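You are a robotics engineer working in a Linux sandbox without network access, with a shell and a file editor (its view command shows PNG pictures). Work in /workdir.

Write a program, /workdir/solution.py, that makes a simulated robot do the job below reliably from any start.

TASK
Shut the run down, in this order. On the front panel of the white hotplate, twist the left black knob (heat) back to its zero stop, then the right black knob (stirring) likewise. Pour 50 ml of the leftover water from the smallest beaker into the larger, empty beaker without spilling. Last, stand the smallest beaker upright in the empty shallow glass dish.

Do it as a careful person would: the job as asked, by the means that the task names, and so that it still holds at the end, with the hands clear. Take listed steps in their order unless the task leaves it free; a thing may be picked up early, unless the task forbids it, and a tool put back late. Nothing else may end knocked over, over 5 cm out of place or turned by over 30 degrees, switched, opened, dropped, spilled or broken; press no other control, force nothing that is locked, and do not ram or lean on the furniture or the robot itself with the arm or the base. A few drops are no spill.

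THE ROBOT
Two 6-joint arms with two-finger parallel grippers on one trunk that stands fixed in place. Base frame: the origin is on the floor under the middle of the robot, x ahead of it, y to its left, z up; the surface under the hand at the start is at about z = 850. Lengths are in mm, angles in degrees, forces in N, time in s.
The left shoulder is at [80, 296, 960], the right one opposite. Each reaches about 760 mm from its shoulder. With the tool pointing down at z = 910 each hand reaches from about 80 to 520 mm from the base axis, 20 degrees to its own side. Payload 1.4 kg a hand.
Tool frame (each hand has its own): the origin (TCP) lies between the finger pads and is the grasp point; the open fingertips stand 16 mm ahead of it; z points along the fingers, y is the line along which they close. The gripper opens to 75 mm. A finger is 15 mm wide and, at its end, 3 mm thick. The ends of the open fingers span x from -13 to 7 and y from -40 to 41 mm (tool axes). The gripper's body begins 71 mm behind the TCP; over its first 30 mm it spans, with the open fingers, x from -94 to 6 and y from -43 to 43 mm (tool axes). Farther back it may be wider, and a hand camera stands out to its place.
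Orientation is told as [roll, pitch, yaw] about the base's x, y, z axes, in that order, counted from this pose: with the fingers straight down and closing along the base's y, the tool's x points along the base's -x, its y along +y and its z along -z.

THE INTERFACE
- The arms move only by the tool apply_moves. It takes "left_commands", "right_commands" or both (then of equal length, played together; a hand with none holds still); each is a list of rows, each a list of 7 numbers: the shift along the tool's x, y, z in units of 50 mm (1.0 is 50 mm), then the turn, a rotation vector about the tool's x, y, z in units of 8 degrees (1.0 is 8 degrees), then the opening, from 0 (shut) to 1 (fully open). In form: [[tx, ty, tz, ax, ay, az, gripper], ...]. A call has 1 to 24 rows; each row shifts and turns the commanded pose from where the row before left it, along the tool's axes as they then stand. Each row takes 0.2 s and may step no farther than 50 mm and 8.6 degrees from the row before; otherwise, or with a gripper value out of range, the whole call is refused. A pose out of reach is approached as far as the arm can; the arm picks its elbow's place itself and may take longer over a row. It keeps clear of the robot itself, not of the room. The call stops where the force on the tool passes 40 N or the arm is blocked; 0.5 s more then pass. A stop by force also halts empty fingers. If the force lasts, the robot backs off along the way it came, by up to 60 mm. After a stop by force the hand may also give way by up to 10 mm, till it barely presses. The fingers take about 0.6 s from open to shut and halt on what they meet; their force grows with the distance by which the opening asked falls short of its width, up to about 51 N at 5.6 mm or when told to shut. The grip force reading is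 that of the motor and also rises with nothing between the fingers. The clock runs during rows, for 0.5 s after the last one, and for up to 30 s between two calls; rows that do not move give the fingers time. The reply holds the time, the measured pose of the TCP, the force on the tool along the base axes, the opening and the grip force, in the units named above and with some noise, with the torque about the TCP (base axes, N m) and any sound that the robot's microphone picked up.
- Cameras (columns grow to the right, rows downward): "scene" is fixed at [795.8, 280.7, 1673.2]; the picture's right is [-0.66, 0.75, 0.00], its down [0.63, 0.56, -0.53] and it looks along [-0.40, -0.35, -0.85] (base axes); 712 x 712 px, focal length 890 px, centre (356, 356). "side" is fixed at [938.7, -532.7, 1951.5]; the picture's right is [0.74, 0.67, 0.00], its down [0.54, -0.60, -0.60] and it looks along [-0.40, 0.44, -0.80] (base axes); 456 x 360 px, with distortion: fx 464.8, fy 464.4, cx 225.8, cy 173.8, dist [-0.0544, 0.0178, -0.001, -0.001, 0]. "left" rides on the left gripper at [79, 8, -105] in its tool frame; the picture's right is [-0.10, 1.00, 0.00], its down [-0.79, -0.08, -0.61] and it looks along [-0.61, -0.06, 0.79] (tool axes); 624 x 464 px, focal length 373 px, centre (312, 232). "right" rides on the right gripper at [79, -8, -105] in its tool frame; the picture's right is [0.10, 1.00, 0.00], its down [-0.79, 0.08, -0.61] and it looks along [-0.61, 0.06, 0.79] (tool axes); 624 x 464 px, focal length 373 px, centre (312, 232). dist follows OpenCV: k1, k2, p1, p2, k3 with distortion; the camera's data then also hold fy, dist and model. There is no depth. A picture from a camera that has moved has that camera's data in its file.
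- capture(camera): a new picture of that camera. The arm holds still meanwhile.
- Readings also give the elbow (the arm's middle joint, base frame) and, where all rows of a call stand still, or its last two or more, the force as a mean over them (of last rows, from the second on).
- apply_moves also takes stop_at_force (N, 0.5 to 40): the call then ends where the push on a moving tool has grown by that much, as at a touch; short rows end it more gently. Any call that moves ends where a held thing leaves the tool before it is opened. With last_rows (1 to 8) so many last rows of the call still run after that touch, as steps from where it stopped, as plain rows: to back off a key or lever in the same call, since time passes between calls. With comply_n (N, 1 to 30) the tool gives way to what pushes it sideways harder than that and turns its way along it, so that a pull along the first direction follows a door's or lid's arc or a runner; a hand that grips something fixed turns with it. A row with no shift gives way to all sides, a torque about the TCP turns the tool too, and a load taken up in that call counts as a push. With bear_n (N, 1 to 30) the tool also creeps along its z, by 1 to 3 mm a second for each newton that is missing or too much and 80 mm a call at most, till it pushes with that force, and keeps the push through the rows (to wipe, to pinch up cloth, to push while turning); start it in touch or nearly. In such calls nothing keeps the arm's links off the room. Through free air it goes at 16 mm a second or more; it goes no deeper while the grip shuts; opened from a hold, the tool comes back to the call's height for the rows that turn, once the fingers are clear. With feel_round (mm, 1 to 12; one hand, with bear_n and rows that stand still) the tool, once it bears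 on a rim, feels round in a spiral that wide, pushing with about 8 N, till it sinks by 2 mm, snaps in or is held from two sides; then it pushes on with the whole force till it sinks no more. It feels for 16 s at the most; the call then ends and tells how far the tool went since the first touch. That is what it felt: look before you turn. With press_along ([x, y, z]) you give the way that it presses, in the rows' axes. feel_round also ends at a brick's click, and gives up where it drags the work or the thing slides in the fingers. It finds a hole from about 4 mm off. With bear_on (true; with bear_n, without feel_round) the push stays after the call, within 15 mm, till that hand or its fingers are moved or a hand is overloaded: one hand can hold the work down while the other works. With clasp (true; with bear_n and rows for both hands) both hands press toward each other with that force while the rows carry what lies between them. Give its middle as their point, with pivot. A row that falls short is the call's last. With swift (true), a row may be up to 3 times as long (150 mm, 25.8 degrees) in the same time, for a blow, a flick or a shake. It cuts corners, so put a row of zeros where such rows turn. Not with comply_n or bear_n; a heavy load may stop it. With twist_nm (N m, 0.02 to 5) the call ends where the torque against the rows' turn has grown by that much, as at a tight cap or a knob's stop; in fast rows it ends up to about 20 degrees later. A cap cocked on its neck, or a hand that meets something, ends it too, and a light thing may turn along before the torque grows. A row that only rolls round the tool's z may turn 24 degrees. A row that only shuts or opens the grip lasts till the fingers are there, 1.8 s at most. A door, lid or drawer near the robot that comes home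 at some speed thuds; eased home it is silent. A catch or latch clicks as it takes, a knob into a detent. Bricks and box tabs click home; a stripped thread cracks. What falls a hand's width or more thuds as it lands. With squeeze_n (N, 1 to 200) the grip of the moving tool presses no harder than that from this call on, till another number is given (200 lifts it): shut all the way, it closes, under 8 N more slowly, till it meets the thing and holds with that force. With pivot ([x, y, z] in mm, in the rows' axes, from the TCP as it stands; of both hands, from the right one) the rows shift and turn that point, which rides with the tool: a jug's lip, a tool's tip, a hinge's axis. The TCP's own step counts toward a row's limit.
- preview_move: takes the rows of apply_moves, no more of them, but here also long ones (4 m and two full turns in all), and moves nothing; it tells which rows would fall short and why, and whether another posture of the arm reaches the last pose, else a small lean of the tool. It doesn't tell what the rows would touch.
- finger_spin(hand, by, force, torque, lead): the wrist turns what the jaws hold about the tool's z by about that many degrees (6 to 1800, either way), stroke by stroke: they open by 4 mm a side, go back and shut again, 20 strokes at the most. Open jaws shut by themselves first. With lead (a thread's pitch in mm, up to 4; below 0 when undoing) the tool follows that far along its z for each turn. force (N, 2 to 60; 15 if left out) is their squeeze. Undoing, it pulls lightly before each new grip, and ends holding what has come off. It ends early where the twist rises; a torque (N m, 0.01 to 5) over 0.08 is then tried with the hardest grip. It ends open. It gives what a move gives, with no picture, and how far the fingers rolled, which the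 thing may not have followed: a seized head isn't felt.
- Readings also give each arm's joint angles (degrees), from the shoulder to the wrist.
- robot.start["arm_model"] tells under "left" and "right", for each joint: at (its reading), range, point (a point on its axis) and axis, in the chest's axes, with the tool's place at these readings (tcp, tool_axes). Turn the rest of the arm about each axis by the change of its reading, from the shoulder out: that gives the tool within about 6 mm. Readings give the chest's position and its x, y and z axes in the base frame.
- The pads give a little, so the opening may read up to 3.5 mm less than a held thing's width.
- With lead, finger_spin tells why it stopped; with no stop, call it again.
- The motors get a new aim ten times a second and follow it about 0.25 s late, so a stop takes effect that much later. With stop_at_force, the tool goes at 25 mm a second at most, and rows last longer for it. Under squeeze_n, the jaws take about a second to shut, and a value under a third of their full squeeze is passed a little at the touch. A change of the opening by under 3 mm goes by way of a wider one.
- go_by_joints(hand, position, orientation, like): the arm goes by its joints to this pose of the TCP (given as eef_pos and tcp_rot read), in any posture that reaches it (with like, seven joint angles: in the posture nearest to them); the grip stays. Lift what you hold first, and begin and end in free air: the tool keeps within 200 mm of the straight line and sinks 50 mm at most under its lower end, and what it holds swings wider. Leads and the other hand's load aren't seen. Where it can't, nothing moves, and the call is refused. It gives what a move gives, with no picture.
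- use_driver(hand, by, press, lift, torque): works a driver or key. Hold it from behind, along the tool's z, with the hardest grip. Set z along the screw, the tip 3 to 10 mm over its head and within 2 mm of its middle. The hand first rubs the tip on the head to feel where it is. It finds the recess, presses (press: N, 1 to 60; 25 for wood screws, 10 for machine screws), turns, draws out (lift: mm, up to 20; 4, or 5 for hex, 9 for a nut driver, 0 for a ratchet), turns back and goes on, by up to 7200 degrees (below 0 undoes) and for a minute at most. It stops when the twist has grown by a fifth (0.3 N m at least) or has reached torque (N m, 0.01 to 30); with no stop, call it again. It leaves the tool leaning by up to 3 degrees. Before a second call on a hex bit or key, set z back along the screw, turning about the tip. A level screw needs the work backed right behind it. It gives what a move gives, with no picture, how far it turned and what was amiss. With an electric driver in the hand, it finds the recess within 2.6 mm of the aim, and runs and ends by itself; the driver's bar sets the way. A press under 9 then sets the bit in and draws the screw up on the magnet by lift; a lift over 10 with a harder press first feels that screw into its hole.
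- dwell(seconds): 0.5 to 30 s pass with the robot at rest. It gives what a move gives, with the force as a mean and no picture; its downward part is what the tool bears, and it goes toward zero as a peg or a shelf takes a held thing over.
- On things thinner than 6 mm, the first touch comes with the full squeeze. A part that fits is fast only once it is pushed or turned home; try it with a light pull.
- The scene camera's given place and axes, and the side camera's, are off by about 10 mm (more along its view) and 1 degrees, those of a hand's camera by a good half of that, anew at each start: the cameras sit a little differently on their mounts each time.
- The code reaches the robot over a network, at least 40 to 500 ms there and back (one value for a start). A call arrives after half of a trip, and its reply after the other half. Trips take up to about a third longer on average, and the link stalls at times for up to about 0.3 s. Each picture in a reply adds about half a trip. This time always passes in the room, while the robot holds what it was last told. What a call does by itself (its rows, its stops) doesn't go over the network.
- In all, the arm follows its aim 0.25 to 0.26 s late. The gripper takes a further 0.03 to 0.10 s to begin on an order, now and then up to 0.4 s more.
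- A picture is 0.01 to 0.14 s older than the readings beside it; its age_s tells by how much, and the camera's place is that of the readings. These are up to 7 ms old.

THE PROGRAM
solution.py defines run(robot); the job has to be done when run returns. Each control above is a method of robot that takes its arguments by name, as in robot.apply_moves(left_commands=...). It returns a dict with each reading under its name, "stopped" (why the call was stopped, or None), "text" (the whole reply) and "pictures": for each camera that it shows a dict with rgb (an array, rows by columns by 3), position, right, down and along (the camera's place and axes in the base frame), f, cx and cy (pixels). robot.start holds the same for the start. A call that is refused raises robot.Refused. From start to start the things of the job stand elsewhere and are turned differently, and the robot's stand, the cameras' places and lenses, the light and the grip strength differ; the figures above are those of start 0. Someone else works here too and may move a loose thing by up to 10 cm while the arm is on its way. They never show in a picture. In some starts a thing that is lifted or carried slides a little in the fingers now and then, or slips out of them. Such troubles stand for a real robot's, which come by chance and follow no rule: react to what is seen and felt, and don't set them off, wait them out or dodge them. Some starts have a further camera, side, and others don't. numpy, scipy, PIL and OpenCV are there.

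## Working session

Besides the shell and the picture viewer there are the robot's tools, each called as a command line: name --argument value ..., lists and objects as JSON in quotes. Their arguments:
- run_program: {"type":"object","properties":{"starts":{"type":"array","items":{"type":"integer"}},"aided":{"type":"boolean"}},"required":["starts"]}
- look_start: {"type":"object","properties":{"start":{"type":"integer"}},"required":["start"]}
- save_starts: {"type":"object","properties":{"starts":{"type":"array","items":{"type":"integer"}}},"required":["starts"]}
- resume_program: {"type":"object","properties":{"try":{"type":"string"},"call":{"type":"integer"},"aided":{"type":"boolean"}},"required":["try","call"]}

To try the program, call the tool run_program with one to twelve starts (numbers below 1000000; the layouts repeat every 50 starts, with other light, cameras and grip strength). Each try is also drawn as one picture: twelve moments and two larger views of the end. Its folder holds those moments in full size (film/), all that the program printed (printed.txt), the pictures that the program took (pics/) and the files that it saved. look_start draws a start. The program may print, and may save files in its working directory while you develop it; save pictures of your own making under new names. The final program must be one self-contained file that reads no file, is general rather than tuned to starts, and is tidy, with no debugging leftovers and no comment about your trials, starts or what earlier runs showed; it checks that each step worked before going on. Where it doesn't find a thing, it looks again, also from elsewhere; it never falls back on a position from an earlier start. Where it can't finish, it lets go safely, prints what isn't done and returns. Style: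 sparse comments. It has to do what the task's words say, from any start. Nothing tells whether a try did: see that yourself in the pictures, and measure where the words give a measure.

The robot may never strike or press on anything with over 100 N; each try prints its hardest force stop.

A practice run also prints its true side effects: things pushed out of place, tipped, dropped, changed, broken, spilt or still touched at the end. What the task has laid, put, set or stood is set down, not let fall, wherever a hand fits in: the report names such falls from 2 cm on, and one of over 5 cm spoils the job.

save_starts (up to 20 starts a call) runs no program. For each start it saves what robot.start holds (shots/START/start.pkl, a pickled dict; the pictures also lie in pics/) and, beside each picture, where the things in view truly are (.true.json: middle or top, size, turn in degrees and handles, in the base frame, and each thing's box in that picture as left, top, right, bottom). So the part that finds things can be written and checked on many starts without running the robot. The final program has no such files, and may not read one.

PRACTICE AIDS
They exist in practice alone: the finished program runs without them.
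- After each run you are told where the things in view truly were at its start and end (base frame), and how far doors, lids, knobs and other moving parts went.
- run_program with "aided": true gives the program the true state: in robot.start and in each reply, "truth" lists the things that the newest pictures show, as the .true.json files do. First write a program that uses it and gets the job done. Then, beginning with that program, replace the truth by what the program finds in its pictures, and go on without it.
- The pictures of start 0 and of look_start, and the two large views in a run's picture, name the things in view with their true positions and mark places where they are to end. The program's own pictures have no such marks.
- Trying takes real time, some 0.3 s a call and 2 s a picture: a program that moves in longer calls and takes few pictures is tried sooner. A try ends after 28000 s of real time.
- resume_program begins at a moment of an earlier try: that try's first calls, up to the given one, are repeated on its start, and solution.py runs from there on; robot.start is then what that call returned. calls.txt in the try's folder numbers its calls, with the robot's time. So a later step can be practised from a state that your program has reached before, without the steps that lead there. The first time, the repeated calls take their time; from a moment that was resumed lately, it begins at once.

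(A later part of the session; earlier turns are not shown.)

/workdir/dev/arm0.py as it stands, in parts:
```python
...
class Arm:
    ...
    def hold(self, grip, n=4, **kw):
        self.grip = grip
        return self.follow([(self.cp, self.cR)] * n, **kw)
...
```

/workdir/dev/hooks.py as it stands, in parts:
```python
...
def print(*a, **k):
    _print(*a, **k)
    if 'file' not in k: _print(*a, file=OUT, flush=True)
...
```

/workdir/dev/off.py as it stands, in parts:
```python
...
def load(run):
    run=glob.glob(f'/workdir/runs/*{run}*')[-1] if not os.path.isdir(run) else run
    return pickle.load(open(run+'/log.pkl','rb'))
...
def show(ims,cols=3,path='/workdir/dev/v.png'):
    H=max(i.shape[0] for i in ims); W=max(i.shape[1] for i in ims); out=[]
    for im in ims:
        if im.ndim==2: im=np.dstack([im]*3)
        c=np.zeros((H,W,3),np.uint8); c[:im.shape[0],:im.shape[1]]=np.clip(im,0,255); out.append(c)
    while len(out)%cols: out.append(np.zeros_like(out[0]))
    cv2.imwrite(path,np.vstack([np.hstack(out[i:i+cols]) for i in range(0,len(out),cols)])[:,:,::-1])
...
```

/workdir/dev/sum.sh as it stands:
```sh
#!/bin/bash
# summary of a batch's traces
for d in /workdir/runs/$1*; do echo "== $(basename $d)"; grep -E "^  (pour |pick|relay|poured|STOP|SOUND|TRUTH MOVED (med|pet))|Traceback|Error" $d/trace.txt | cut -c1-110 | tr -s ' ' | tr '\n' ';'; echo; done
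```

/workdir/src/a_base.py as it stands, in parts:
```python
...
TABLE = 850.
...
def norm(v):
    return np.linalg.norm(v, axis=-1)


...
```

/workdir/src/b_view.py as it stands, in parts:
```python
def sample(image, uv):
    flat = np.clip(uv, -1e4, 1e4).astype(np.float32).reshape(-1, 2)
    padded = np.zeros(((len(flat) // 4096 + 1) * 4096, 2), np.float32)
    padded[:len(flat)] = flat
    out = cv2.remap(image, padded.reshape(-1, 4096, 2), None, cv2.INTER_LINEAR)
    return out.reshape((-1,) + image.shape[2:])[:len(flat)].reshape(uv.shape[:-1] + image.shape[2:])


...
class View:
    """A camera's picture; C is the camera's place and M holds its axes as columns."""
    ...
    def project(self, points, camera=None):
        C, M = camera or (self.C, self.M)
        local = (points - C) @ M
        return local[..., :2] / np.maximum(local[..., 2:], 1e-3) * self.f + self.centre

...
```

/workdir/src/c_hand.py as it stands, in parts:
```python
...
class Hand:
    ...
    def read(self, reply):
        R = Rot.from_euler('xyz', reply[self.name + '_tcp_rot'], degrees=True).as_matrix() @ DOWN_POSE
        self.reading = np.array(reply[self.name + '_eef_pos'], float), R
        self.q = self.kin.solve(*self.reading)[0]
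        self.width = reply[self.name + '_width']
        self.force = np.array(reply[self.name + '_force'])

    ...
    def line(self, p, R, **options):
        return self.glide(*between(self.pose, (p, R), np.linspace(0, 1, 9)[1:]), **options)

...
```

run_program --starts '[77,127,53,9,26,35]' --aided true

```text
start 77: the program ran to its end; ended at 327 s after 204 calls; force stops 0; side effects: none; picture: runs/020_start77/film.png
truly, at the start (base frame, mm): heat knob middle [714.0, 238.0, 922.0], turned to 90.0 degrees (shut 0.0, open 280.0); stirring speed knob middle [714.0, 192.0, 922.0], turned to 90.0 degrees (shut 0.0, open 280.0); small beaker middle [631.0, 107.0, 886.0], turned 18.0 degrees; medium beaker middle [638.0, -50.0, 898.0], turned -110.0 degrees; petri dish middle [440.0, 116.0, 857.0], turned -116.0 degrees; red crocodile clip middle [671.0, -421.0, 855.0], turned 0.0 degrees; purge tube connector middle [782.0, 215.0, 1019.0], turned -90.0 degrees; hotplate stirrer middle [808.0, 215.0, 1051.0], turned -90.0 degrees; purge tube middle [815.0, 262.0, 1036.0]
truly, at the end (base frame, mm): heat knob middle [714.0, 238.0, 922.0], turned to 0.0 degrees (shut 0.0, open 280.0); stirring speed knob middle [714.0, 192.0, 922.0], turned to -0.0 degrees (shut 0.0, open 280.0); small beaker middle [437.0, 109.0, 890.0], turned 22.0 degrees; medium beaker middle [638.0, -50.0, 898.0], turned -110.0 degrees; petri dish middle [440.0, 116.0, 857.0], turned -116.0 degrees; red crocodile clip middle [671.0, -421.0, 855.0], turned 0.0 degrees
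truly, parts that move: heat knob turns from 0 (shut) to 280 (open) degrees: 90 at the start, -0 to 90 on the way, 0 at the end; stirring speed knob turns from 0 (shut) to 280 (open) degrees: 90 at the start, -0 to 90 on the way, -0 at the end; boss head clamp slides from -40 (shut) to 60 (open) mm: -20 at the start, -20 to -20 on the way, -20 at the end; clamp thumb screw turns from 0 (shut) to 180 (open) degrees: 0 at the start, 0 to 0 on the way, 0 at the end
Done, with about 51 ml poured.

start 127: the program ran to its end; ended at 446 s after 220 calls; force stops 0; side effects: none; picture: runs/020_start127/film.png
truly, at the start (base frame, mm): heat knob middle [714.0, 238.0, 922.0], turned to 90.0 degrees (shut 0.0, open 280.0); stirring speed knob middle [714.0, 192.0, 922.0], turned to 90.0 degrees (shut 0.0, open 280.0); small beaker middle [631.0, 107.0, 886.0], turned 18.0 degrees; medium beaker middle [638.0, -50.0, 898.0], turned -110.0 degrees; petri dish middle [440.0, 116.0, 857.0], turned -116.0 degrees; red crocodile clip middle [671.0, -421.0, 855.0], turned 0.0 degrees; purge tube connector middle [782.0, 215.0, 1019.0], turned -90.0 degrees; hotplate stirrer middle [808.0, 215.0, 1051.0], turned -90.0 degrees; purge tube middle [815.0, 262.0, 1036.0]
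truly, at the end (base frame, mm): heat knob middle [714.0, 238.0, 922.0], turned to 0.0 degrees (shut 0.0, open 280.0); stirring speed knob middle [714.0, 192.0, 922.0], turned to -0.0 degrees (shut 0.0, open 280.0); small beaker middle [437.0, 109.0, 890.0], turned 18.0 degrees; medium beaker middle [638.0, -50.0, 898.0], turned -110.0 degrees; petri dish middle [440.0, 116.0, 857.0], turned -116.0 degrees; red crocodile clip middle [671.0, -421.0, 855.0], turned 0.0 degrees
truly, parts that move: heat knob turns from 0 (shut) to 280 (open) degrees: 90 at the start, -0 to 90.1 on the way, 0 at the end; stirring speed knob turns from 0 (shut) to 280 (open) degrees: 90 at the start, -0 to 90 on the way, -0 at the end; boss head clamp slides from -40 (shut) to 60 (open) mm: -20 at the start, -20 to -20 on the way, -20 at the end; clamp thumb screw turns from 0 (shut) to 180 (open) degrees: 0 at the start, 0 to 0 on the way, 0 at the end
Starting the step over: the larger beaker does not show where it was.
Done, with about 50 ml poured.

start 53: the program ran to its end; ended at 241 s after 145 calls; force stops 0; side effects: none; picture: runs/020_start53/film.png
truly, at the start (base frame, mm): heat knob middle [614.0, 188.0, 922.0], turned to 90.0 degrees (shut 0.0, open 280.0); stirring speed knob middle [614.0, 142.0, 922.0], turned to 90.0 degrees (shut 0.0, open 280.0); small beaker middle [406.0, -36.0, 886.0], turned -168.0 degrees; medium beaker middle [455.0, -207.0, 898.0], turned -131.0 degrees; petri dish middle [418.0, 245.0, 857.0], turned -23.0 degrees; purge tube connector middle [682.0, 165.0, 1019.0], turned -90.0 degrees; hotplate stirrer middle [708.0, 165.0, 1051.0], turned -90.0 degrees; purge tube middle [715.0, 212.0, 1036.0]; cell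 stand middle [750.0, 168.0, 953.0], turned -90.0 degrees; vent tube connector middle [748.0, 202.0, 1004.0], turned -90.0 degrees; vent tube middle [752.0, 248.0, 1028.0]; glass cell middle [761.0, 158.0, 988.0], turned -90.0 degrees; cell cap middle [748.0, 165.0, 1024.0], turned -90.0 degrees; rinse beaker middle [802.0, 300.0, 895.0], turned -108.0 degrees; paper strip middle [748.0, -318.0, 850.0], its own corners [[718.0, -46.0, 850.0], [719.0, -590.0, 850.0], [777.0, -590.0, 850.0], [776.0, -46.0, 850.0]], 100% lying open
truly, at the end (base frame, mm): heat knob middle [614.0, 188.0, 922.0], turned to 0.0 degrees (shut 0.0, open 280.0); stirring speed knob middle [614.0, 142.0, 922.0], turned to -0.0 degrees (shut 0.0, open 280.0); small beaker middle [418.0, 241.0, 890.0], turned -129.0 degrees; medium beaker middle [455.0, -207.0, 898.0], turned -131.0 degrees; petri dish middle [419.0, 245.0, 857.0], turned -24.0 degrees; purge tube connector middle [682.0, 165.0, 1019.0], turned -90.0 degrees; purge tube middle [715.0, 212.0, 1036.0]; vent tube connector middle [748.0, 202.0, 1004.0], turned -90.0 degrees; cell cap middle [748.0, 165.0, 1024.0], turned -90.0 degrees; hotplate stirrer middle [708.0, 165.0, 1051.0], turned -90.0 degrees; vent tube middle [752.0, 248.0, 1028.0]; glass cell middle [761.0, 158.0, 988.0], turned -90.0 degrees
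truly, parts that move: heat knob turns from 0 (shut) to 280 (open) degrees: 90 at the start, -0 to 90 on the way, 0 at the end; stirring speed knob turns from 0 (shut) to 280 (open) degrees: 90 at the start, -0 to 90 on the way, -0 at the end; boss head clamp slides from -40 (shut) to 60 (open) mm: -20 at the start, -20 to -20 on the way, -20 at the end; clamp thumb screw turns from 0 (shut) to 180 (open) degrees: 0 at the start, 0 to 0 on the way, 0 at the end
Done, with about 50 ml poured.

start 9: the program ran to its end; ended at 322 s after 195 calls; force stops 0; side effects: beaker broken; spilled 19 ml or g; something was spilt; picture: runs/020_start9/film.png
truly, at the start (base frame, mm): heat knob middle [714.0, 188.0, 922.0], turned to 90.0 degrees (shut 0.0, open 280.0); stirring speed knob middle [714.0, 142.0, 922.0], turned to 90.0 degrees (shut 0.0, open 280.0); small beaker middle [525.0, -80.0, 886.0], turned 12.0 degrees; medium beaker middle [513.0, -177.0, 898.0], turned -78.0 degrees; petri dish middle [601.0, 151.0, 857.0], turned -36.0 degrees; purge tube connector middle [782.0, 165.0, 1019.0], turned -90.0 degrees; hotplate stirrer middle [808.0, 165.0, 1051.0], turned -90.0 degrees
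truly, at the end (base frame, mm): heat knob middle [714.0, 188.0, 922.0], turned to 0.0 degrees (shut 0.0, open 280.0); stirring speed knob middle [714.0, 142.0, 922.0], turned to -0.0 degrees (shut 0.0, open 280.0); small beaker middle [8282.0, -7500.0, -60015.0], turned 99.0 degrees; medium beaker middle [513.0, -177.0, 898.0], turned -78.0 degrees; petri dish middle [601.0, 151.0, 857.0], turned -36.0 degrees; red crocodile clip middle [671.0, -471.0, 855.0], turned 0.0 degrees
truly, parts that move: heat knob turns from 0 (shut) to 280 (open) degrees: 90 at the start, -0 to 90 on the way, 0 at the end; stirring speed knob turns from 0 (shut) to 280 (open) degrees: 90 at the start, -0 to 90 on the way, -0 at the end; boss head clamp slides from -40 (shut) to 60 (open) mm: -20 at the start, -20 to -20 on the way, -20 at the end; clamp thumb screw turns from 0 (shut) to 180 (open) degrees: 0 at the start, 0 to 0 on the way, 0 at the end
Starting the step over: the small beaker does not show where it was.
Stopped: not everything could be found. Not done: stand the beaker in the dish.

start 26: the program ran to its end; ended at 269 s after 136 calls; force stops 0; side effects: none; picture: runs/020_start26/film.png
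truly, at the start (base frame, mm): heat knob middle [664.0, 138.0, 922.0], turned to 90.0 degrees (shut 0.0, open 280.0); stirring speed knob middle [664.0, 92.0, 922.0], turned to 90.0 degrees (shut 0.0, open 280.0); small beaker middle [494.0, -144.0, 886.0], turned 115.0 degrees; medium beaker middle [586.0, -41.0, 898.0], turned -175.0 degrees; petri dish middle [444.0, 18.0, 857.0], turned -160.0 degrees; red crocodile clip middle [621.0, -521.0, 855.0], turned 0.0 degrees; purge tube connector middle [732.0, 115.0, 1019.0], turned -90.0 degrees; hotplate stirrer middle [758.0, 115.0, 1051.0], turned -90.0 degrees; paper strip middle [798.0, -368.0, 850.0], its own corners [[768.0, -96.0, 850.0], [769.0, -640.0, 850.0], [827.0, -640.0, 850.0], [826.0, -96.0, 850.0]], 100% lying open; purge tube middle [765.0, 162.0, 1036.0]; cell stand middle [800.0, 118.0, 953.0], turned -90.0 degrees; glass cell middle [811.0, 108.0, 988.0], turned -90.0 degrees; cell cap middle [798.0, 115.0, 1024.0], turned -90.0 degrees
truly, at the end (base frame, mm): heat knob middle [664.0, 138.0, 922.0], turned to 0.0 degrees (shut 0.0, open 280.0); stirring speed knob middle [664.0, 92.0, 922.0], turned to -0.0 degrees (shut 0.0, open 280.0); small beaker middle [443.0, 13.0, 890.0], turned 135.0 degrees; medium beaker middle [586.0, -41.0, 898.0], turned -175.0 degrees; petri dish middle [444.0, 18.0, 857.0], turned -161.0 degrees; red crocodile clip middle [621.0, -521.0, 855.0], turned 0.0 degrees; purge tube connector middle [732.0, 115.0, 1019.0], turned -90.0 degrees
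truly, parts that move: heat knob turns from 0 (shut) to 280 (open) degrees: 90 at the start, -0 to 90 on the way, 0 at the end; stirring speed knob turns from 0 (shut) to 280 (open) degrees: 90 at the start, -0 to 90 on the way, -0 at the end; boss head clamp slides from -40 (shut) to 60 (open) mm: -20 at the start, -20 to -20 on the way, -20 at the end; clamp thumb screw turns from 0 (shut) to 180 (open) degrees: 0 at the start, 0 to 0 on the way, 0 at the end
Done, with about 48 ml poured.

start 35: the program ran to its end; ended at 290 s after 179 calls; force stops 0; side effects: none; picture: runs/020_start35/film.png
truly, at the start (base frame, mm): heat knob middle [714.0, 188.0, 922.0], turned to 90.0 degrees (shut 0.0, open 280.0); stirring speed knob middle [714.0, 142.0, 922.0], turned to 90.0 degrees (shut 0.0, open 280.0); small beaker middle [631.0, -36.0, 886.0], turned -49.0 degrees; medium beaker middle [535.0, -99.0, 898.0], turned -104.0 degrees; petri dish middle [589.0, 225.0, 857.0], turned -120.0 degrees; purge tube connector middle [782.0, 165.0, 1019.0], turned -90.0 degrees; hotplate stirrer middle [808.0, 165.0, 1051.0], turned -90.0 degrees
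truly, at the end (base frame, mm): heat knob middle [714.0, 188.0, 922.0], turned to 0.0 degrees (shut 0.0, open 280.0); stirring speed knob middle [714.0, 142.0, 922.0], turned to -0.0 degrees (shut 0.0, open 280.0); small beaker middle [592.0, 225.0, 890.0], turned 3.0 degrees; medium beaker middle [535.0, -99.0, 898.0], turned -104.0 degrees; petri dish middle [589.0, 225.0, 857.0], turned -120.0 degrees; red crocodile clip middle [671.0, -471.0, 855.0], turned 0.0 degrees
truly, parts that move: heat knob turns from 0 (shut) to 280 (open) degrees: 90 at the start, -0 to 90 on the way, 0 at the end; stirring speed knob turns from 0 (shut) to 280 (open) degrees: 90 at the start, -0 to 90 on the way, -0 at the end; boss head clamp slides from -40 (shut) to 60 (open) mm: -20 at the start, -20 to -20 on the way, -20 at the end; clamp thumb screw turns from 0 (shut) to 180 (open) degrees: 0 at the start, 0 to 0 on the way, 0 at the end
Starting the step over: the larger beaker does not show where it was.
Done, with about 48 ml poured.
```

```bash
cd /workdir; dev/sum.sh 020; grep -h "^  rest" runs/020*/trace.txt | awk '{print $2}' | sort -n | tr '\n' ' '; grep -c "sure False" runs/020*/trace.txt
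```

```text
== 020_start127
 pick 40.10 left Hold(47.0,0,[ 6. 0. -40.]) -22.72; relay 63.09 [615. 100.] -34.83; pick 98.50 right Hold(32.0,0,[ 6. 0. -47.]) 35.72; pour right 13.52 -70; pour right 33.72 70; poured 30.42 0.85; poured 49.84 0.54;
== 020_start26
 pick 122.70 right Hold(41.0,0,[ 6. 0. -40.]) 19.59; pour right -3.92 -55; poured 28.63 0.36; poured 48.27 -0.71;
== 020_start35
 pick 105.63 left Hold(32.0,0,[ 6. 0. -47.]) -60.45; pour left -19.91 63; pour left -19.88 63; poured 28.02 0.12; poured 48.30 -0.94;
== 020_start53
 pick 116.87 right Hold(36.0,0,[ 6. 0. -40.]) 36.61; pour right 22.86 45; poured 29.21 0.84; poured 50.11 0.84;
== 020_start77
 pick 39.81 left Hold(47.0,0,[ 6. 0. -40.]) -22.71; relay 63.13 [615. 100.] -29.81; pick 98.20 right Hold(32.0,0,[ 6. 0. -47.]) 35.85; pour right 33.49 70; poured 28.64 0.24; poured 50.61 0.55;
== 020_start9
 pick 93.35 right Hold(41.0,0,[ 6. 0. -40.]) -40.37; pour right 34.35 45; poured 33.35 3.08; poured 50.74 3.55; relay 66.63 [ 390. -200.] 16.84; SOUND 171 ['heard: crash'];
1.52 runs/020_start127/trace.txt:0
runs/020_start26/trace.txt:0
runs/020_start35/trace.txt:0
runs/020_start53/trace.txt:0
runs/020_start77/trace.txt:0
runs/020_start9/trace.txt:0
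```

```bash
cd /workdir && cat > /tmp/f.py <<'E'
exec(open('/workdir/dev/off.py').read())
ims=[]
for run in ('020_start9','020_start53','020_start26'):
    L=load(run)['log']; k=[e for e in L if 'truth' in e and 'heat knob' in e['truth']][-1]['truth']['heat knob']['centre']
    e=[e for e in L if e['cam']=='scene'][0]; v=View(dict(rgb=e['pic']['rgb'],position=e['C'],right=e['M'][:,0],down=e['M'][:,1],along=e['M'][:,2],f=e['f'],cx=e['pic']['rgb'].shape[1]/2,cy=e['pic']['rgb'].shape[0]/2))
    xs=k[0]+np.arange(150,-450,-1.5); ys=k[1]+np.arange(300,-600,-1.5)
    im=sample(v.rgb,v.project(np.stack(np.broadcast_arrays(xs[:,None],ys,TABLE),-1))); im=(255*(im/255.)**0.6).astype(np.uint8)
    for dx in (-250,-300,-350): cv2.line(im,(0,int((150-dx)/1.5)),(600,int((150-dx)/1.5)),(0,255,0),1); cv2.putText(im,str(dx),(0,int((150-dx)/1.5)),0,.5,(0,255,0))
    ims.append(im)
show(ims,3)
E
python /tmp/f.py; grep -A22 "^  relay" runs/020_start9/trace.txt | grep -E "hold|down|SOUND|MOVED" | cut -c1-160; for s in 127 35; do grep -B5 "Starting" runs/020_start$s/trace.txt | cut -c1-160; done
```

```text
  hold Hold(40.9,0,[  6.8   0.  -39.7]) 0.41 centre [ 390.5 -200.8  922.6] tilt 0.43 err [ 4.5 -5.8 -0.4] true tilt 0
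  down [ 1.5 -0.9 -0.1] [-2.3  0.   2.2]
  TRUTH MOVED small beaker [388.0, -194.0, 886.0] [8282.0, -7500.0, -60015.0] call 171
  SOUND 171 ['heard: crash']
      c166 t326.4 right rows 6 p [ 581.3   23.1 1001.4] qerr [-0.   1.  -0.4 -0.   0.1 -0.4] bias [ 0.1 -0.   0.1  0.3  0.1  0.3] way [-1  1 -1  1 -1 -1] F [-6.
[67] c168 t329 look right sure True score 33 jump [-1.6  2.2 -0. ] [0.1 0.  0.1] tcp [ 579.8   25.5 1001.5]
  hold Hold(31.7,0,[  3.2   1.  -46.1]) 0.51 centre [582.7  27.3 990.9] tilt 0.91 err [14.7  9.3 -0.1] true tilt 1
  track larger beaker [635.5 -45.5] c 0.18 seen 0.46 err [-2.5  4.5] TARGET
  search larger beaker [700.5 -49. ] c 0.14 seen 0.60 err [62.5  1. ] 
Starting the step over: the larger beaker does not show where it was.
      c123 t188.5 left rows 6 p [ 463.1 -153.7  993.8] qerr [-0.   0.4 -0.4  0.4  0.1 -0.1] bias [0.1 0.6 0.2 0.1 0.2 0.2] way [-1  1 -1  1 -1 -1] F [-5.1  6.8 
[49] c125 t191 look left sure True score 74 jump [-1.7 -0.9 -0.6] [-0.1 -0.1 -0.3] tcp [ 461.3 -155.2  993.6]
  hold Hold(32.5,0,[ 10.6   0.5 -44.2]) 0.54 centre [ 471.4 -158.4  984.9] tilt 0.52 err [ 8.4 -3.4  0.9] true tilt 1
  track larger beaker [ 541.5 -101. ] c 0.18 seen 0.57 err [ 6.5 -2. ] TARGET
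  search larger beaker [ 577.  -107.5] c 0.21 seen 0.64 err [42.  -8.5] 
Starting the step over: the larger beaker does not show where it was.
```

View /workdir/dev/v.png

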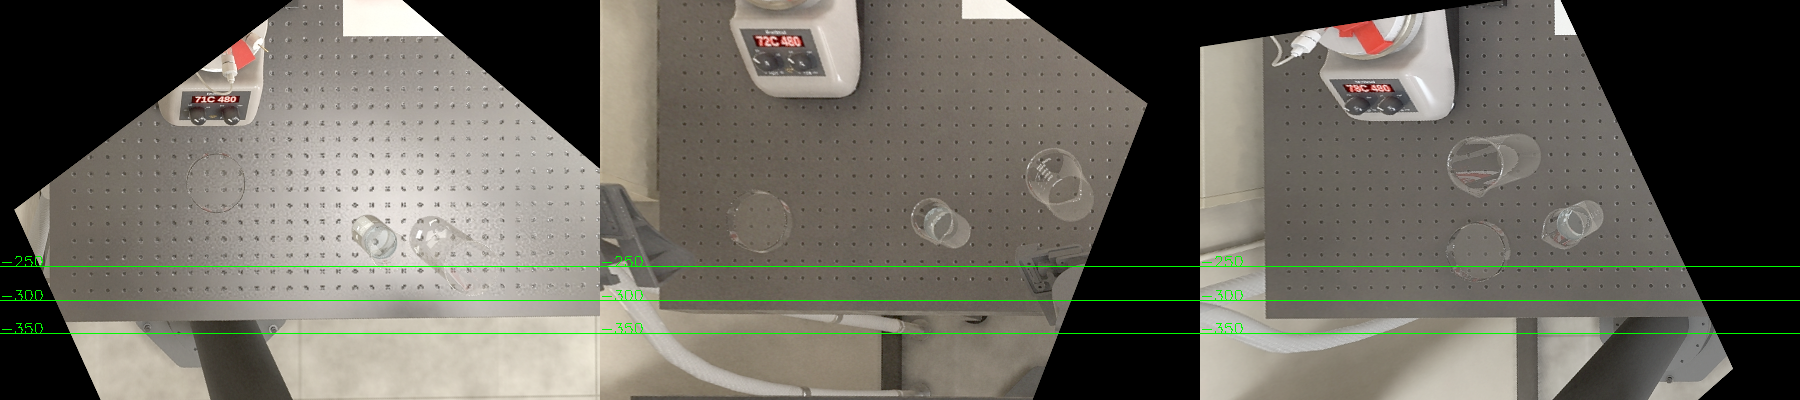

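```bash
cd /workdir && cat > dev/large.py <<'E'
import re,glob,sys,numpy as np
np.set_printoptions(precision=1,suppress=True,linewidth=200)
arr=lambda s:np.array(s.split(),float)
for f in sorted(sum([glob.glob(f'runs/{a}*/trace.txt') for a in sys.argv[1:]],[])):
    T=open(f).read().split('\n'); out=[]; on=False; H=[]; sv=None
    for l in T:
        m=re.match(r'  survey larger.*err \[(.*)\]',l)
        if m and not on: sv=arr(m[1])
        if l.startswith('  pour '): on=True
        if on:
            m=re.match(r'  hold.*err \[(.*)\]',l)
            if m: H.append(arr(m[1])[:2])
            m=re.match(r'  track larger.* c (\S+) seen (\S+) err \[(.*)\]',l)
            if m: out.append((float(m[1]),float(m[2]),arr(m[3])))
            if 'poured' in l or 'Starting' in l: break
    if H and sv is not None:
        h=np.median(H,0); print(f[5:-10].ljust(13),'survey %.0f'%np.linalg.norm(sv-h),*['| %.2f %.2f e%2.0f'%(c,s,np.linalg.norm(e-h)) for c,s,e in out])
E
python dev/large.py 015 016 017 020
```

```text
015_start161  survey 2 | 0.60 0.71 e 4 | 0.51 0.64 e 1 | 0.61 0.64 e 3 | 0.60 0.60 e 3 | 0.57 0.62 e 3 | 0.67 0.68 e 3 | 0.60 0.50 e 3 | 0.55 0.62 e 3
015_start168  survey 2 | 0.45 0.70 e 1 | 0.48 0.74 e 8 | 0.67 0.88 e 2 | 0.68 0.77 e 3 | 0.43 0.71 e 2 | 0.70 0.90 e 2 | 0.63 0.70 e 3 | 0.39 0.73 e 3
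015_start174  survey 3 | 0.63 0.54 e 3 | 0.56 0.53 e 3 | 0.68 0.59 e 3 | 0.70 0.58 e 2 | 0.54 0.59 e 1 | 0.71 0.60 e 2 | 0.62 0.42 e 3 | 0.53 0.57 e 2
015_start178  survey 2 | 0.50 0.35 e 4 | 0.54 0.44 e 8 | 0.64 0.62 e 2 | 0.64 0.55 e 3 | 0.48 0.43 e13 | 0.69 0.62 e 2 | 0.63 0.53 e 3 | 0.48 0.41 e12
015_start180  survey 2 | 0.53 0.68 e 2 | 0.49 0.57 e 2 | 0.57 0.61 e 3 | 0.61 0.57 e 2 | 0.51 0.59 e 1 | 0.64 0.61 e 2 | 0.64 0.50 e 2 | 0.55 0.61 e 1
015_start181  survey 3 | 0.57 0.72 e 5 | 0.57 0.68 e 1 | 0.69 0.66 e 3 | 0.72 0.64 e 2 | 0.62 0.73 e 1 | 0.74 0.67 e 2 | 0.69 0.57 e 3 | 0.62 0.73 e 1
015_start186  survey 3 | -0.05 0.69 e90
015_start189  survey 3 | 0.60 0.70 e 3 | 0.53 0.61 e 3 | 0.62 0.67 e 3 | 0.68 0.59 e 2 | 0.59 0.64 e 2 | 0.66 0.67 e 2 | 0.65 0.50 e 3 | 0.59 0.66 e 2
016_start0    survey 2 | 0.41 0.47 e 9 | 0.54 0.57 e 5 | 0.62 0.26 e 2 | 0.14 0.19 e 4 | 0.47 0.55 e 6
016_start18   survey 2 | 0.36 0.30 e 3 | 0.25 0.29 e 4 | 0.36 0.23 e 2 | 0.57 0.53 e 2 | 0.20 0.32 e 3
016_start31   survey 2 | 0.54 0.24 e 3 | 0.58 0.28 e 3 | 0.45 0.10 e 2 | 0.54 0.23 e 1 | 0.51 0.22 e 4
016_start4    survey 3 | 0.42 0.29 e 5 | 0.48 0.52 e 5 | 0.52 0.17 e 2 | 0.36 0.32 e 1 | 0.49 0.51 e 3
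017_start18   survey 2 | 0.46 0.45 e 2 | 0.28 0.55 e 2 | 0.55 0.67 e 1 | 0.58 0.74 e 2 | 0.38 0.53 e10
017_start186  survey 2 | 0.55 0.74 e 4 | 0.56 0.70 e 1 | 0.65 0.66 e 4 | 0.67 0.50 e 3 | 0.62 0.70 e 1
017_start30   survey 3 | 0.55 0.72 e 3 | 0.55 0.63 e 2 | 0.64 0.68 e 2 | 0.66 0.61 e 2 | 0.50 0.62 e 3
017_start53   survey 3 | 0.56 0.60 e 6 | 0.32 0.64 e 4 | 0.56 0.70 e 2 | 0.59 0.66 e 4 | 0.36 0.64 e 4
017_start62   survey 2 | 0.52 0.72 e 1 | 0.37 0.60 e 0 | 0.48 0.83 e 2 | 0.55 0.71 e 3 | 0.25 0.69 e 6
017_start70   survey 4
017_start77   survey 2 | 0.44 0.57 e 2 | 0.33 0.39 e 7 | 0.36 0.56 e 1 | 0.41 0.59 e 2 | 0.37 0.42 e12
017_start9    survey 1 | 0.35 0.54 e 1 | 0.31 0.49 e 5 | 0.43 0.71 e 1 | 0.61 0.65 e 3 | 0.30 0.53 e 3
020_start127  survey 5 | 0.30 0.48 e12 | 0.18 0.46 e18
020_start26   survey 4 | 0.45 0.57 e 4 | 0.42 0.53 e 2 | 0.59 0.76 e 2 | 0.67 0.69 e 4 | 0.46 0.56 e 4
020_start35   survey 4 | 0.43 0.53 e 2 | 0.18 0.57 e 2
020_start53   survey 2 | 0.53 0.63 e 1 | 0.60 0.58 e 0 | 0.69 0.73 e 2 | 0.66 0.62 e 3 | 0.58 0.56 e 1
020_start77   survey 4 | 0.43 0.52 e 3 | 0.34 0.59 e 2 | 0.58 0.79 e 1 | 0.62 0.74 e 1 | 0.45 0.63 e 3
020_start9    survey 2 | 0.52 0.71 e 4 | 0.46 0.61 e 3 | 0.60 0.69 e 3 | 0.63 0.57 e 2 | 0.44 0.63 e 3
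```

```bash
cd /workdir && wc -l src/* && cat build.sh && cat src/a_base.py src/b_view.py
```

```text
  141 src/a_base.py
  133 src/b_view.py
  217 src/c_hand.py
  228 src/d_sight.py
  100 src/e_room.py
  170 src/f_job.py
   88 src/g_knob.py
  237 src/h_beaker.py
   47 src/i_run.py
 1361 total
#!/bin/bash
# usage: build.sh [dev files...]   (no args: the clean program)
cd /workdir
if [ $# -eq 0 ]; then cat src/*.py | grep -v '^ *note(' | grep -v '# dbg$' > solution.py; else cat src/*.py > solution.py; fi
for f in "$@"; do cat dev/$f.py >> solution.py; done
python -m py_compile solution.py
"""Turn both hotplate knobs to zero, pour 50 ml into the larger beaker, stand the small beaker in the dish.

Units are mm and degrees. The joint readings are a few degrees off, so each hand finds its true pose from the
hole lattice of the table top, and everything is planned in the frame of that lattice.
"""
import copy

import cv2
import numpy as np
from scipy.optimize import least_squares
from scipy.sparse import coo_matrix
from scipy.sparse.csgraph import dijkstra
from scipy.spatial.transform import Rotation as Rot

TABLE = 850.
HOLE_PITCH = 25.
X, Y, UP = np.eye(3)
DOWN_POSE = np.diag([-1., 1., -1.])


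class Trouble(Exception):
    """A step cannot be done."""


    """Something has changed, so the step has to start over."""


def unit(v):
    v = np.asarray(v, float)
    return v / np.maximum(np.linalg.norm(v, axis=-1, keepdims=True), 1e-9)


def norm(v):
    return np.linalg.norm(v, axis=-1)


def spin(vector):
    vector = np.asarray(vector, float)
    return Rot.from_rotvec(vector.reshape(-1, 3), degrees=True).as_matrix().reshape(vector.shape + (3,))


def turn(axis, angle):
    return spin(unit(axis) * np.asarray(angle, float)[..., None])


def rotvec(R):
    return Rot.from_matrix(R).as_rotvec(degrees=True)


def aim(heading, dip):
    """Tool axes with the fingers closing level; a dip of 90 is straight down."""
    return turn(UP, heading) @ turn(Y, np.asarray(dip) - 90.) @ DOWN_POSE


def bearing(v):
    return np.degrees(np.arctan2(v[..., 1], v[..., 0]))


def toward(heading):
    return turn(UP, heading) @ X


def wrap(angle):
    return (angle + 180) % 360 - 180


def mesh(*axes):
    return np.stack(np.meshgrid(*axes, indexing='ij'), -1).reshape(-1, len(axes)).astype(float)


def span(limit, step):
    return np.arange(-(limit // step), limit // step + 1) * step


def place(p, R, points):
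    """Points given in the frames (p, R), as seen from outside."""
    return p[..., None, :] + points @ np.swapaxes(R, -1, -2)


def between(a, b, s):
    """Poses at the shares s of the way from pose a to pose b."""
    s = np.asarray(s, float)[:, None]
    return a[0] + (b[0] - a[0]) * s, spin(rotvec(b[1] @ a[1].T) * s) @ a[1]


class Kinematics:
    """Closed-form model of a yaw, three-pitch, yaw, roll arm."""

    def __init__(self, model, chest):
        used = [i for i, axis in enumerate(model['axis']) if np.any(axis)]
        self.at = np.array(model['at'])[used]
        self.range = np.array(model['range'])[used]
        self.axis = A = unit(np.array(model['axis'])[used])
        self.point = P = np.array(model['point'])[used] + chest
        self.tcp = np.array(model['tcp']) + chest
        self.R = Rot.from_matrix(np.array(model['tool_axes']).T).as_matrix()
        wrist = P[5] + np.linalg.lstsq(np.c_[A[4], -A[5]], P[5] - P[4], rcond=None)[0][1] * A[5]
        self.wrist = self.R.T @ (wrist - self.tcp)
        self.foot = P[0] * [1, 1, 0]
        chain = np.array([P[1], P[2], P[3], wrist]) - self.foot
        flat = np.c_[chain @ np.cross(A[1], UP), chain[:, 2]]
        self.shoulder = flat[0]
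        self.link = norm(np.diff(flat, axis=0))
        self.sign = np.sign([A[0, 2], 1, 1, 1, A[4] @ self.R[:, 0], A[5] @ self.R[:, 2]])
        self.zero = np.zeros(6)
        self.zero = self.at - self.solve(self.tcp, self.R)[0]

    def forward(self, q):
        """Tool pose, and each joint's axis and a point on it."""
        R, t, axes, points = np.eye(3), np.zeros(3), [], []
        for axis, point, S in zip(self.axis, self.point, turn(self.axis, q - self.at)):
            axes.append(R @ axis)
            points.append(R @ point + t)
            R, t = R @ S, R @ (point - S @ point) + t
        return R @ self.tcp + t, R @ self.R, np.array(axes), np.array(points)

    def solve(self, p, R):
        """Joint angles, the margin to the limits of the reach, and the places of elbow, forearm end and wrist."""
        wrist = p + R @ self.wrist
        out = unit((wrist - self.foot) * [1, 1, 0])
        side = np.cross(UP, out)
        z = R[..., 2]
        lean = np.sum(z * side, -1)
        way = unit(z - lean[..., None] * side)
        knuckle = wrist - self.link[2] * way
        origin = self.foot + out * self.shoulder[0] + UP * self.shoulder[1]
        r, h = np.sum((knuckle - origin) * out, -1), (knuckle - origin)[..., 2]
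        a, b = self.link[:2]
        reach = np.hypot(r, h)
        bend = np.arccos(np.clip((reach ** 2 - a * a - b * b) / (2 * a * b), -1, 1))
        upper = np.arctan2(r, h) - np.arctan2(b * np.sin(bend), a + b * np.cos(bend))
        hand = np.arctan2(np.sum(way * out, -1), way[..., 2]) % (2 * np.pi)
        x0 = np.cross(side, way)
        roll = np.arctan2(np.sum(np.cross(x0, R[..., 0]) * z, -1), np.sum(x0 * R[..., 0], -1))
        angles = [np.arctan2(out[..., 1], out[..., 0]), upper, bend, hand - upper - bend,
                  -np.arcsin(np.clip(lean, -1, 1)), roll]
        q = np.degrees(np.stack(angles, -1)) * self.sign + self.zero
        margin = np.minimum(np.minimum(q - self.range[:, 0], self.range[:, 1] - q).min(-1), (a + b - reach) / 2)
        elbow = origin + a * (np.sin(upper)[..., None] * out + np.cos(upper)[..., None] * UP)
        return q, margin, np.stack([elbow, knuckle, wrist], -2)


def sample(image, uv):
    flat = np.clip(uv, -1e4, 1e4).astype(np.float32).reshape(-1, 2)
    padded = np.zeros(((len(flat) // 4096 + 1) * 4096, 2), np.float32)
    padded[:len(flat)] = flat
    out = cv2.remap(image, padded.reshape(-1, 4096, 2), None, cv2.INTER_LINEAR)
    return out.reshape((-1,) + image.shape[2:])[:len(flat)].reshape(uv.shape[:-1] + image.shape[2:])


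def blur(image, sigma):
    return cv2.GaussianBlur(image, (0, 0), sigma)


class View:
    """A camera's picture; C is the camera's place and M holds its axes as columns."""

    def __init__(self, picture):
        self.rgb = picture['rgb']
        self.gray = cv2.cvtColor(self.rgb, cv2.COLOR_RGB2GRAY).astype(np.float32)
        self.log = np.log(self.gray + 10)
        self.C = np.array(picture['position'], float)
        self.M = Rot.from_matrix(np.array([picture[k] for k in ('right', 'down', 'along')], float).T).as_matrix()
        self.f = picture['f']
        self.centre = np.array([picture['cx'], picture['cy']]) - 0.5
        self.free = np.ones_like(self.gray)
        self.fields = {}

    def project(self, points, camera=None):
        C, M = camera or (self.C, self.M)
        local = (points - C) @ M
        return local[..., :2] / np.maximum(local[..., 2:], 1e-3) * self.f + self.centre

    def rays(self, uv):
        return np.c_[(uv - self.centre) / self.f, np.ones(len(uv))]

    def hide(self, points):
        hull = cv2.convexHull(np.clip(self.project(points), -5e3, 5e3).astype(np.int32))
        cv2.fillConvexPoly(self.free, hull, 0.)
        cv2.polylines(self.free, [hull], True, 0., 7)

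    def hide_balls(self, centres, radii):
        for uv, size in zip(self.project(centres), radii * self.f / norm(centres - self.C)):
            cv2.circle(self.free, np.clip(uv, -5e3, 5e3).astype(int).tolist(), int(size), 0., -1)

    def find_holes(self, reach=420):
        """Pixels of the dark round holes in the table top."""
        xs, ys = (self.C[i] + span(reach, 1.) for i in (0, 1))
        uv = self.project(np.stack(np.broadcast_arrays(xs[:, None], ys, TABLE), -1))
        seen = cv2.erode(sample(self.free, uv), np.ones((9, 9)), borderValue=0) > 0.99
        top = sample(self.log, uv)
        smooth = blur(top, 1.3)
        closed = cv2.morphologyEx(smooth, cv2.MORPH_CLOSE, cv2.getStructuringElement(cv2.MORPH_ELLIPSE, (13, 13)))
        spot = blur(top, 4.5) - blur(top, 1.8)
        i, j = np.nonzero(seen & (spot == cv2.dilate(spot, np.ones((15, 15)))) & (closed - smooth > 0.1) & (spot > 0.03))
        x = xs[i] + peak_shift(spot[i - 1, j], spot[i, j], spot[i + 1, j])
        y = ys[j] + peak_shift(spot[i, j - 1], spot[i, j], spot[i, j + 1])
        return self.project(np.c_[x, y, np.full(len(x), TABLE)])

    def fit_lattice(self):
        """Camera pose and covariance that put the holes on a lattice through the origin, or None."""
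        rays = self.rays(self.find_holes())
        if len(rays) < 10:
            return None

        def to_table(x):
            C, M = self.C + x[3:], spin(np.degrees(x[:3])) @ self.M
            way = rays @ M.T
            return C, M, way * ((TABLE - C[2]) / np.minimum(way[:, 2:], -0.02))

        first = (self.C + to_table(np.zeros(6))[2])[:, :2]
        gaps = norm(first[:, None] - first) / HOLE_PITCH
        regular = (abs(gaps - 1) < 0.2).sum(1) - 2 * ((gaps < 0.7).sum(1) - 1)
        prior = np.diag(np.r_[np.radians([4, 4, 4]), 100, 100, 12] ** -2.)
        best_score, best = 9, None
        for seed in np.argsort(norm(first - self.C[:2]) / 150 - np.minimum(regular, 4))[:6]:
            start = np.r_[0, 0, 0, off_lattice(first[seed]), 0]
            x, used = start.copy(), np.arange(len(rays)) == seed
            for step in range(14):
                C, M, way = to_table(x)
                miss = off_lattice(C[:2] + way[:, :2])
                slide = np.concatenate([np.tile(np.eye(2), (len(way), 1, 1)), (-way[:, :2] / way[:, 2:])[..., None]], 2)
                J = np.concatenate([slide @ np.cross(way[:, None], np.eye(3)), slide], 2)
                along = way[:, :2] / way[:, 2:]
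                size = 0.3 ** 2 + (0.8 * norm(way) / self.f) ** 2
                noise = size[:, None, None] * (np.eye(2) + along[:, :, None] * along[:, None])
                JW = J[used].transpose(0, 2, 1) @ np.linalg.inv(noise[used])
                cov = np.linalg.inv(prior + (JW @ J[used]).sum(0))
                change = cov @ (np.einsum('nij,nj->i', JW, miss[used]) - prior @ (x - start))
                x += change
                miss -= J @ change
                S = J @ cov @ J.transpose(0, 2, 1) + noise
                chi = np.einsum('ni,nij,nj->n', miss, np.linalg.inv(S), miss)
                spread = np.sqrt(S[:, 0, 0] + S[:, 1, 1])
                used = (chi < 7) & (spread < max(4.5, np.sort(spread)[4] * (step < 2)))
            score = np.sum(used * (1 - chi / 7))
            if score > best_score:
                best_score, best = score, to_table(x)[:2] + (cov,)
        self.lattice_score = best_score  # dbg
        return best


def off_lattice(xy):
    return np.round(xy / HOLE_PITCH) * HOLE_PITCH - xy


def peak_shift(before, top, after):
    return 0.5 * (before - after) / np.minimum(before - 2 * top + after, -1e-9)


def fit_outline(views, outline, x, spread):
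    """Least-squares x for outline(view, x), which gives pixels on an edge and normals to its brighter side.

    Also returns the share of the points that lie on an edge in the end.
    """
    for reach in (6, 3, 2):
        edges, steps, count = [], span(reach, 0.25)[:, None], 0
        for view in views:
            uv, normal = outline(view, x)
            smooth = blur(view.gray, 0.8)
            rise = np.subtract(*(sample(smooth, uv[:, None] + normal[:, None] * (steps + d)) for d in (0.5, -0.5)))
            top = rise.argmax(1)
            good = (rise.max(1) > 5) & (top > 0) & (top < len(steps) - 1) & (sample(view.free, uv) > 0.99)
            edges.append((view, good, uv + normal * steps[top], normal))
            count += len(uv)

        def misfit(x):
            misses = [np.sum((outline(view, x)[0] - uv) * normal, 1)[good] / 0.4 for view, good, uv, normal in edges]
            return np.concatenate(misses + [x / spread])

        fit = least_squares(misfit, x, loss='cauchy')
        x = fit.x
    return x, np.sum(abs(fit.fun[:-len(x)]) < 2) / count
```

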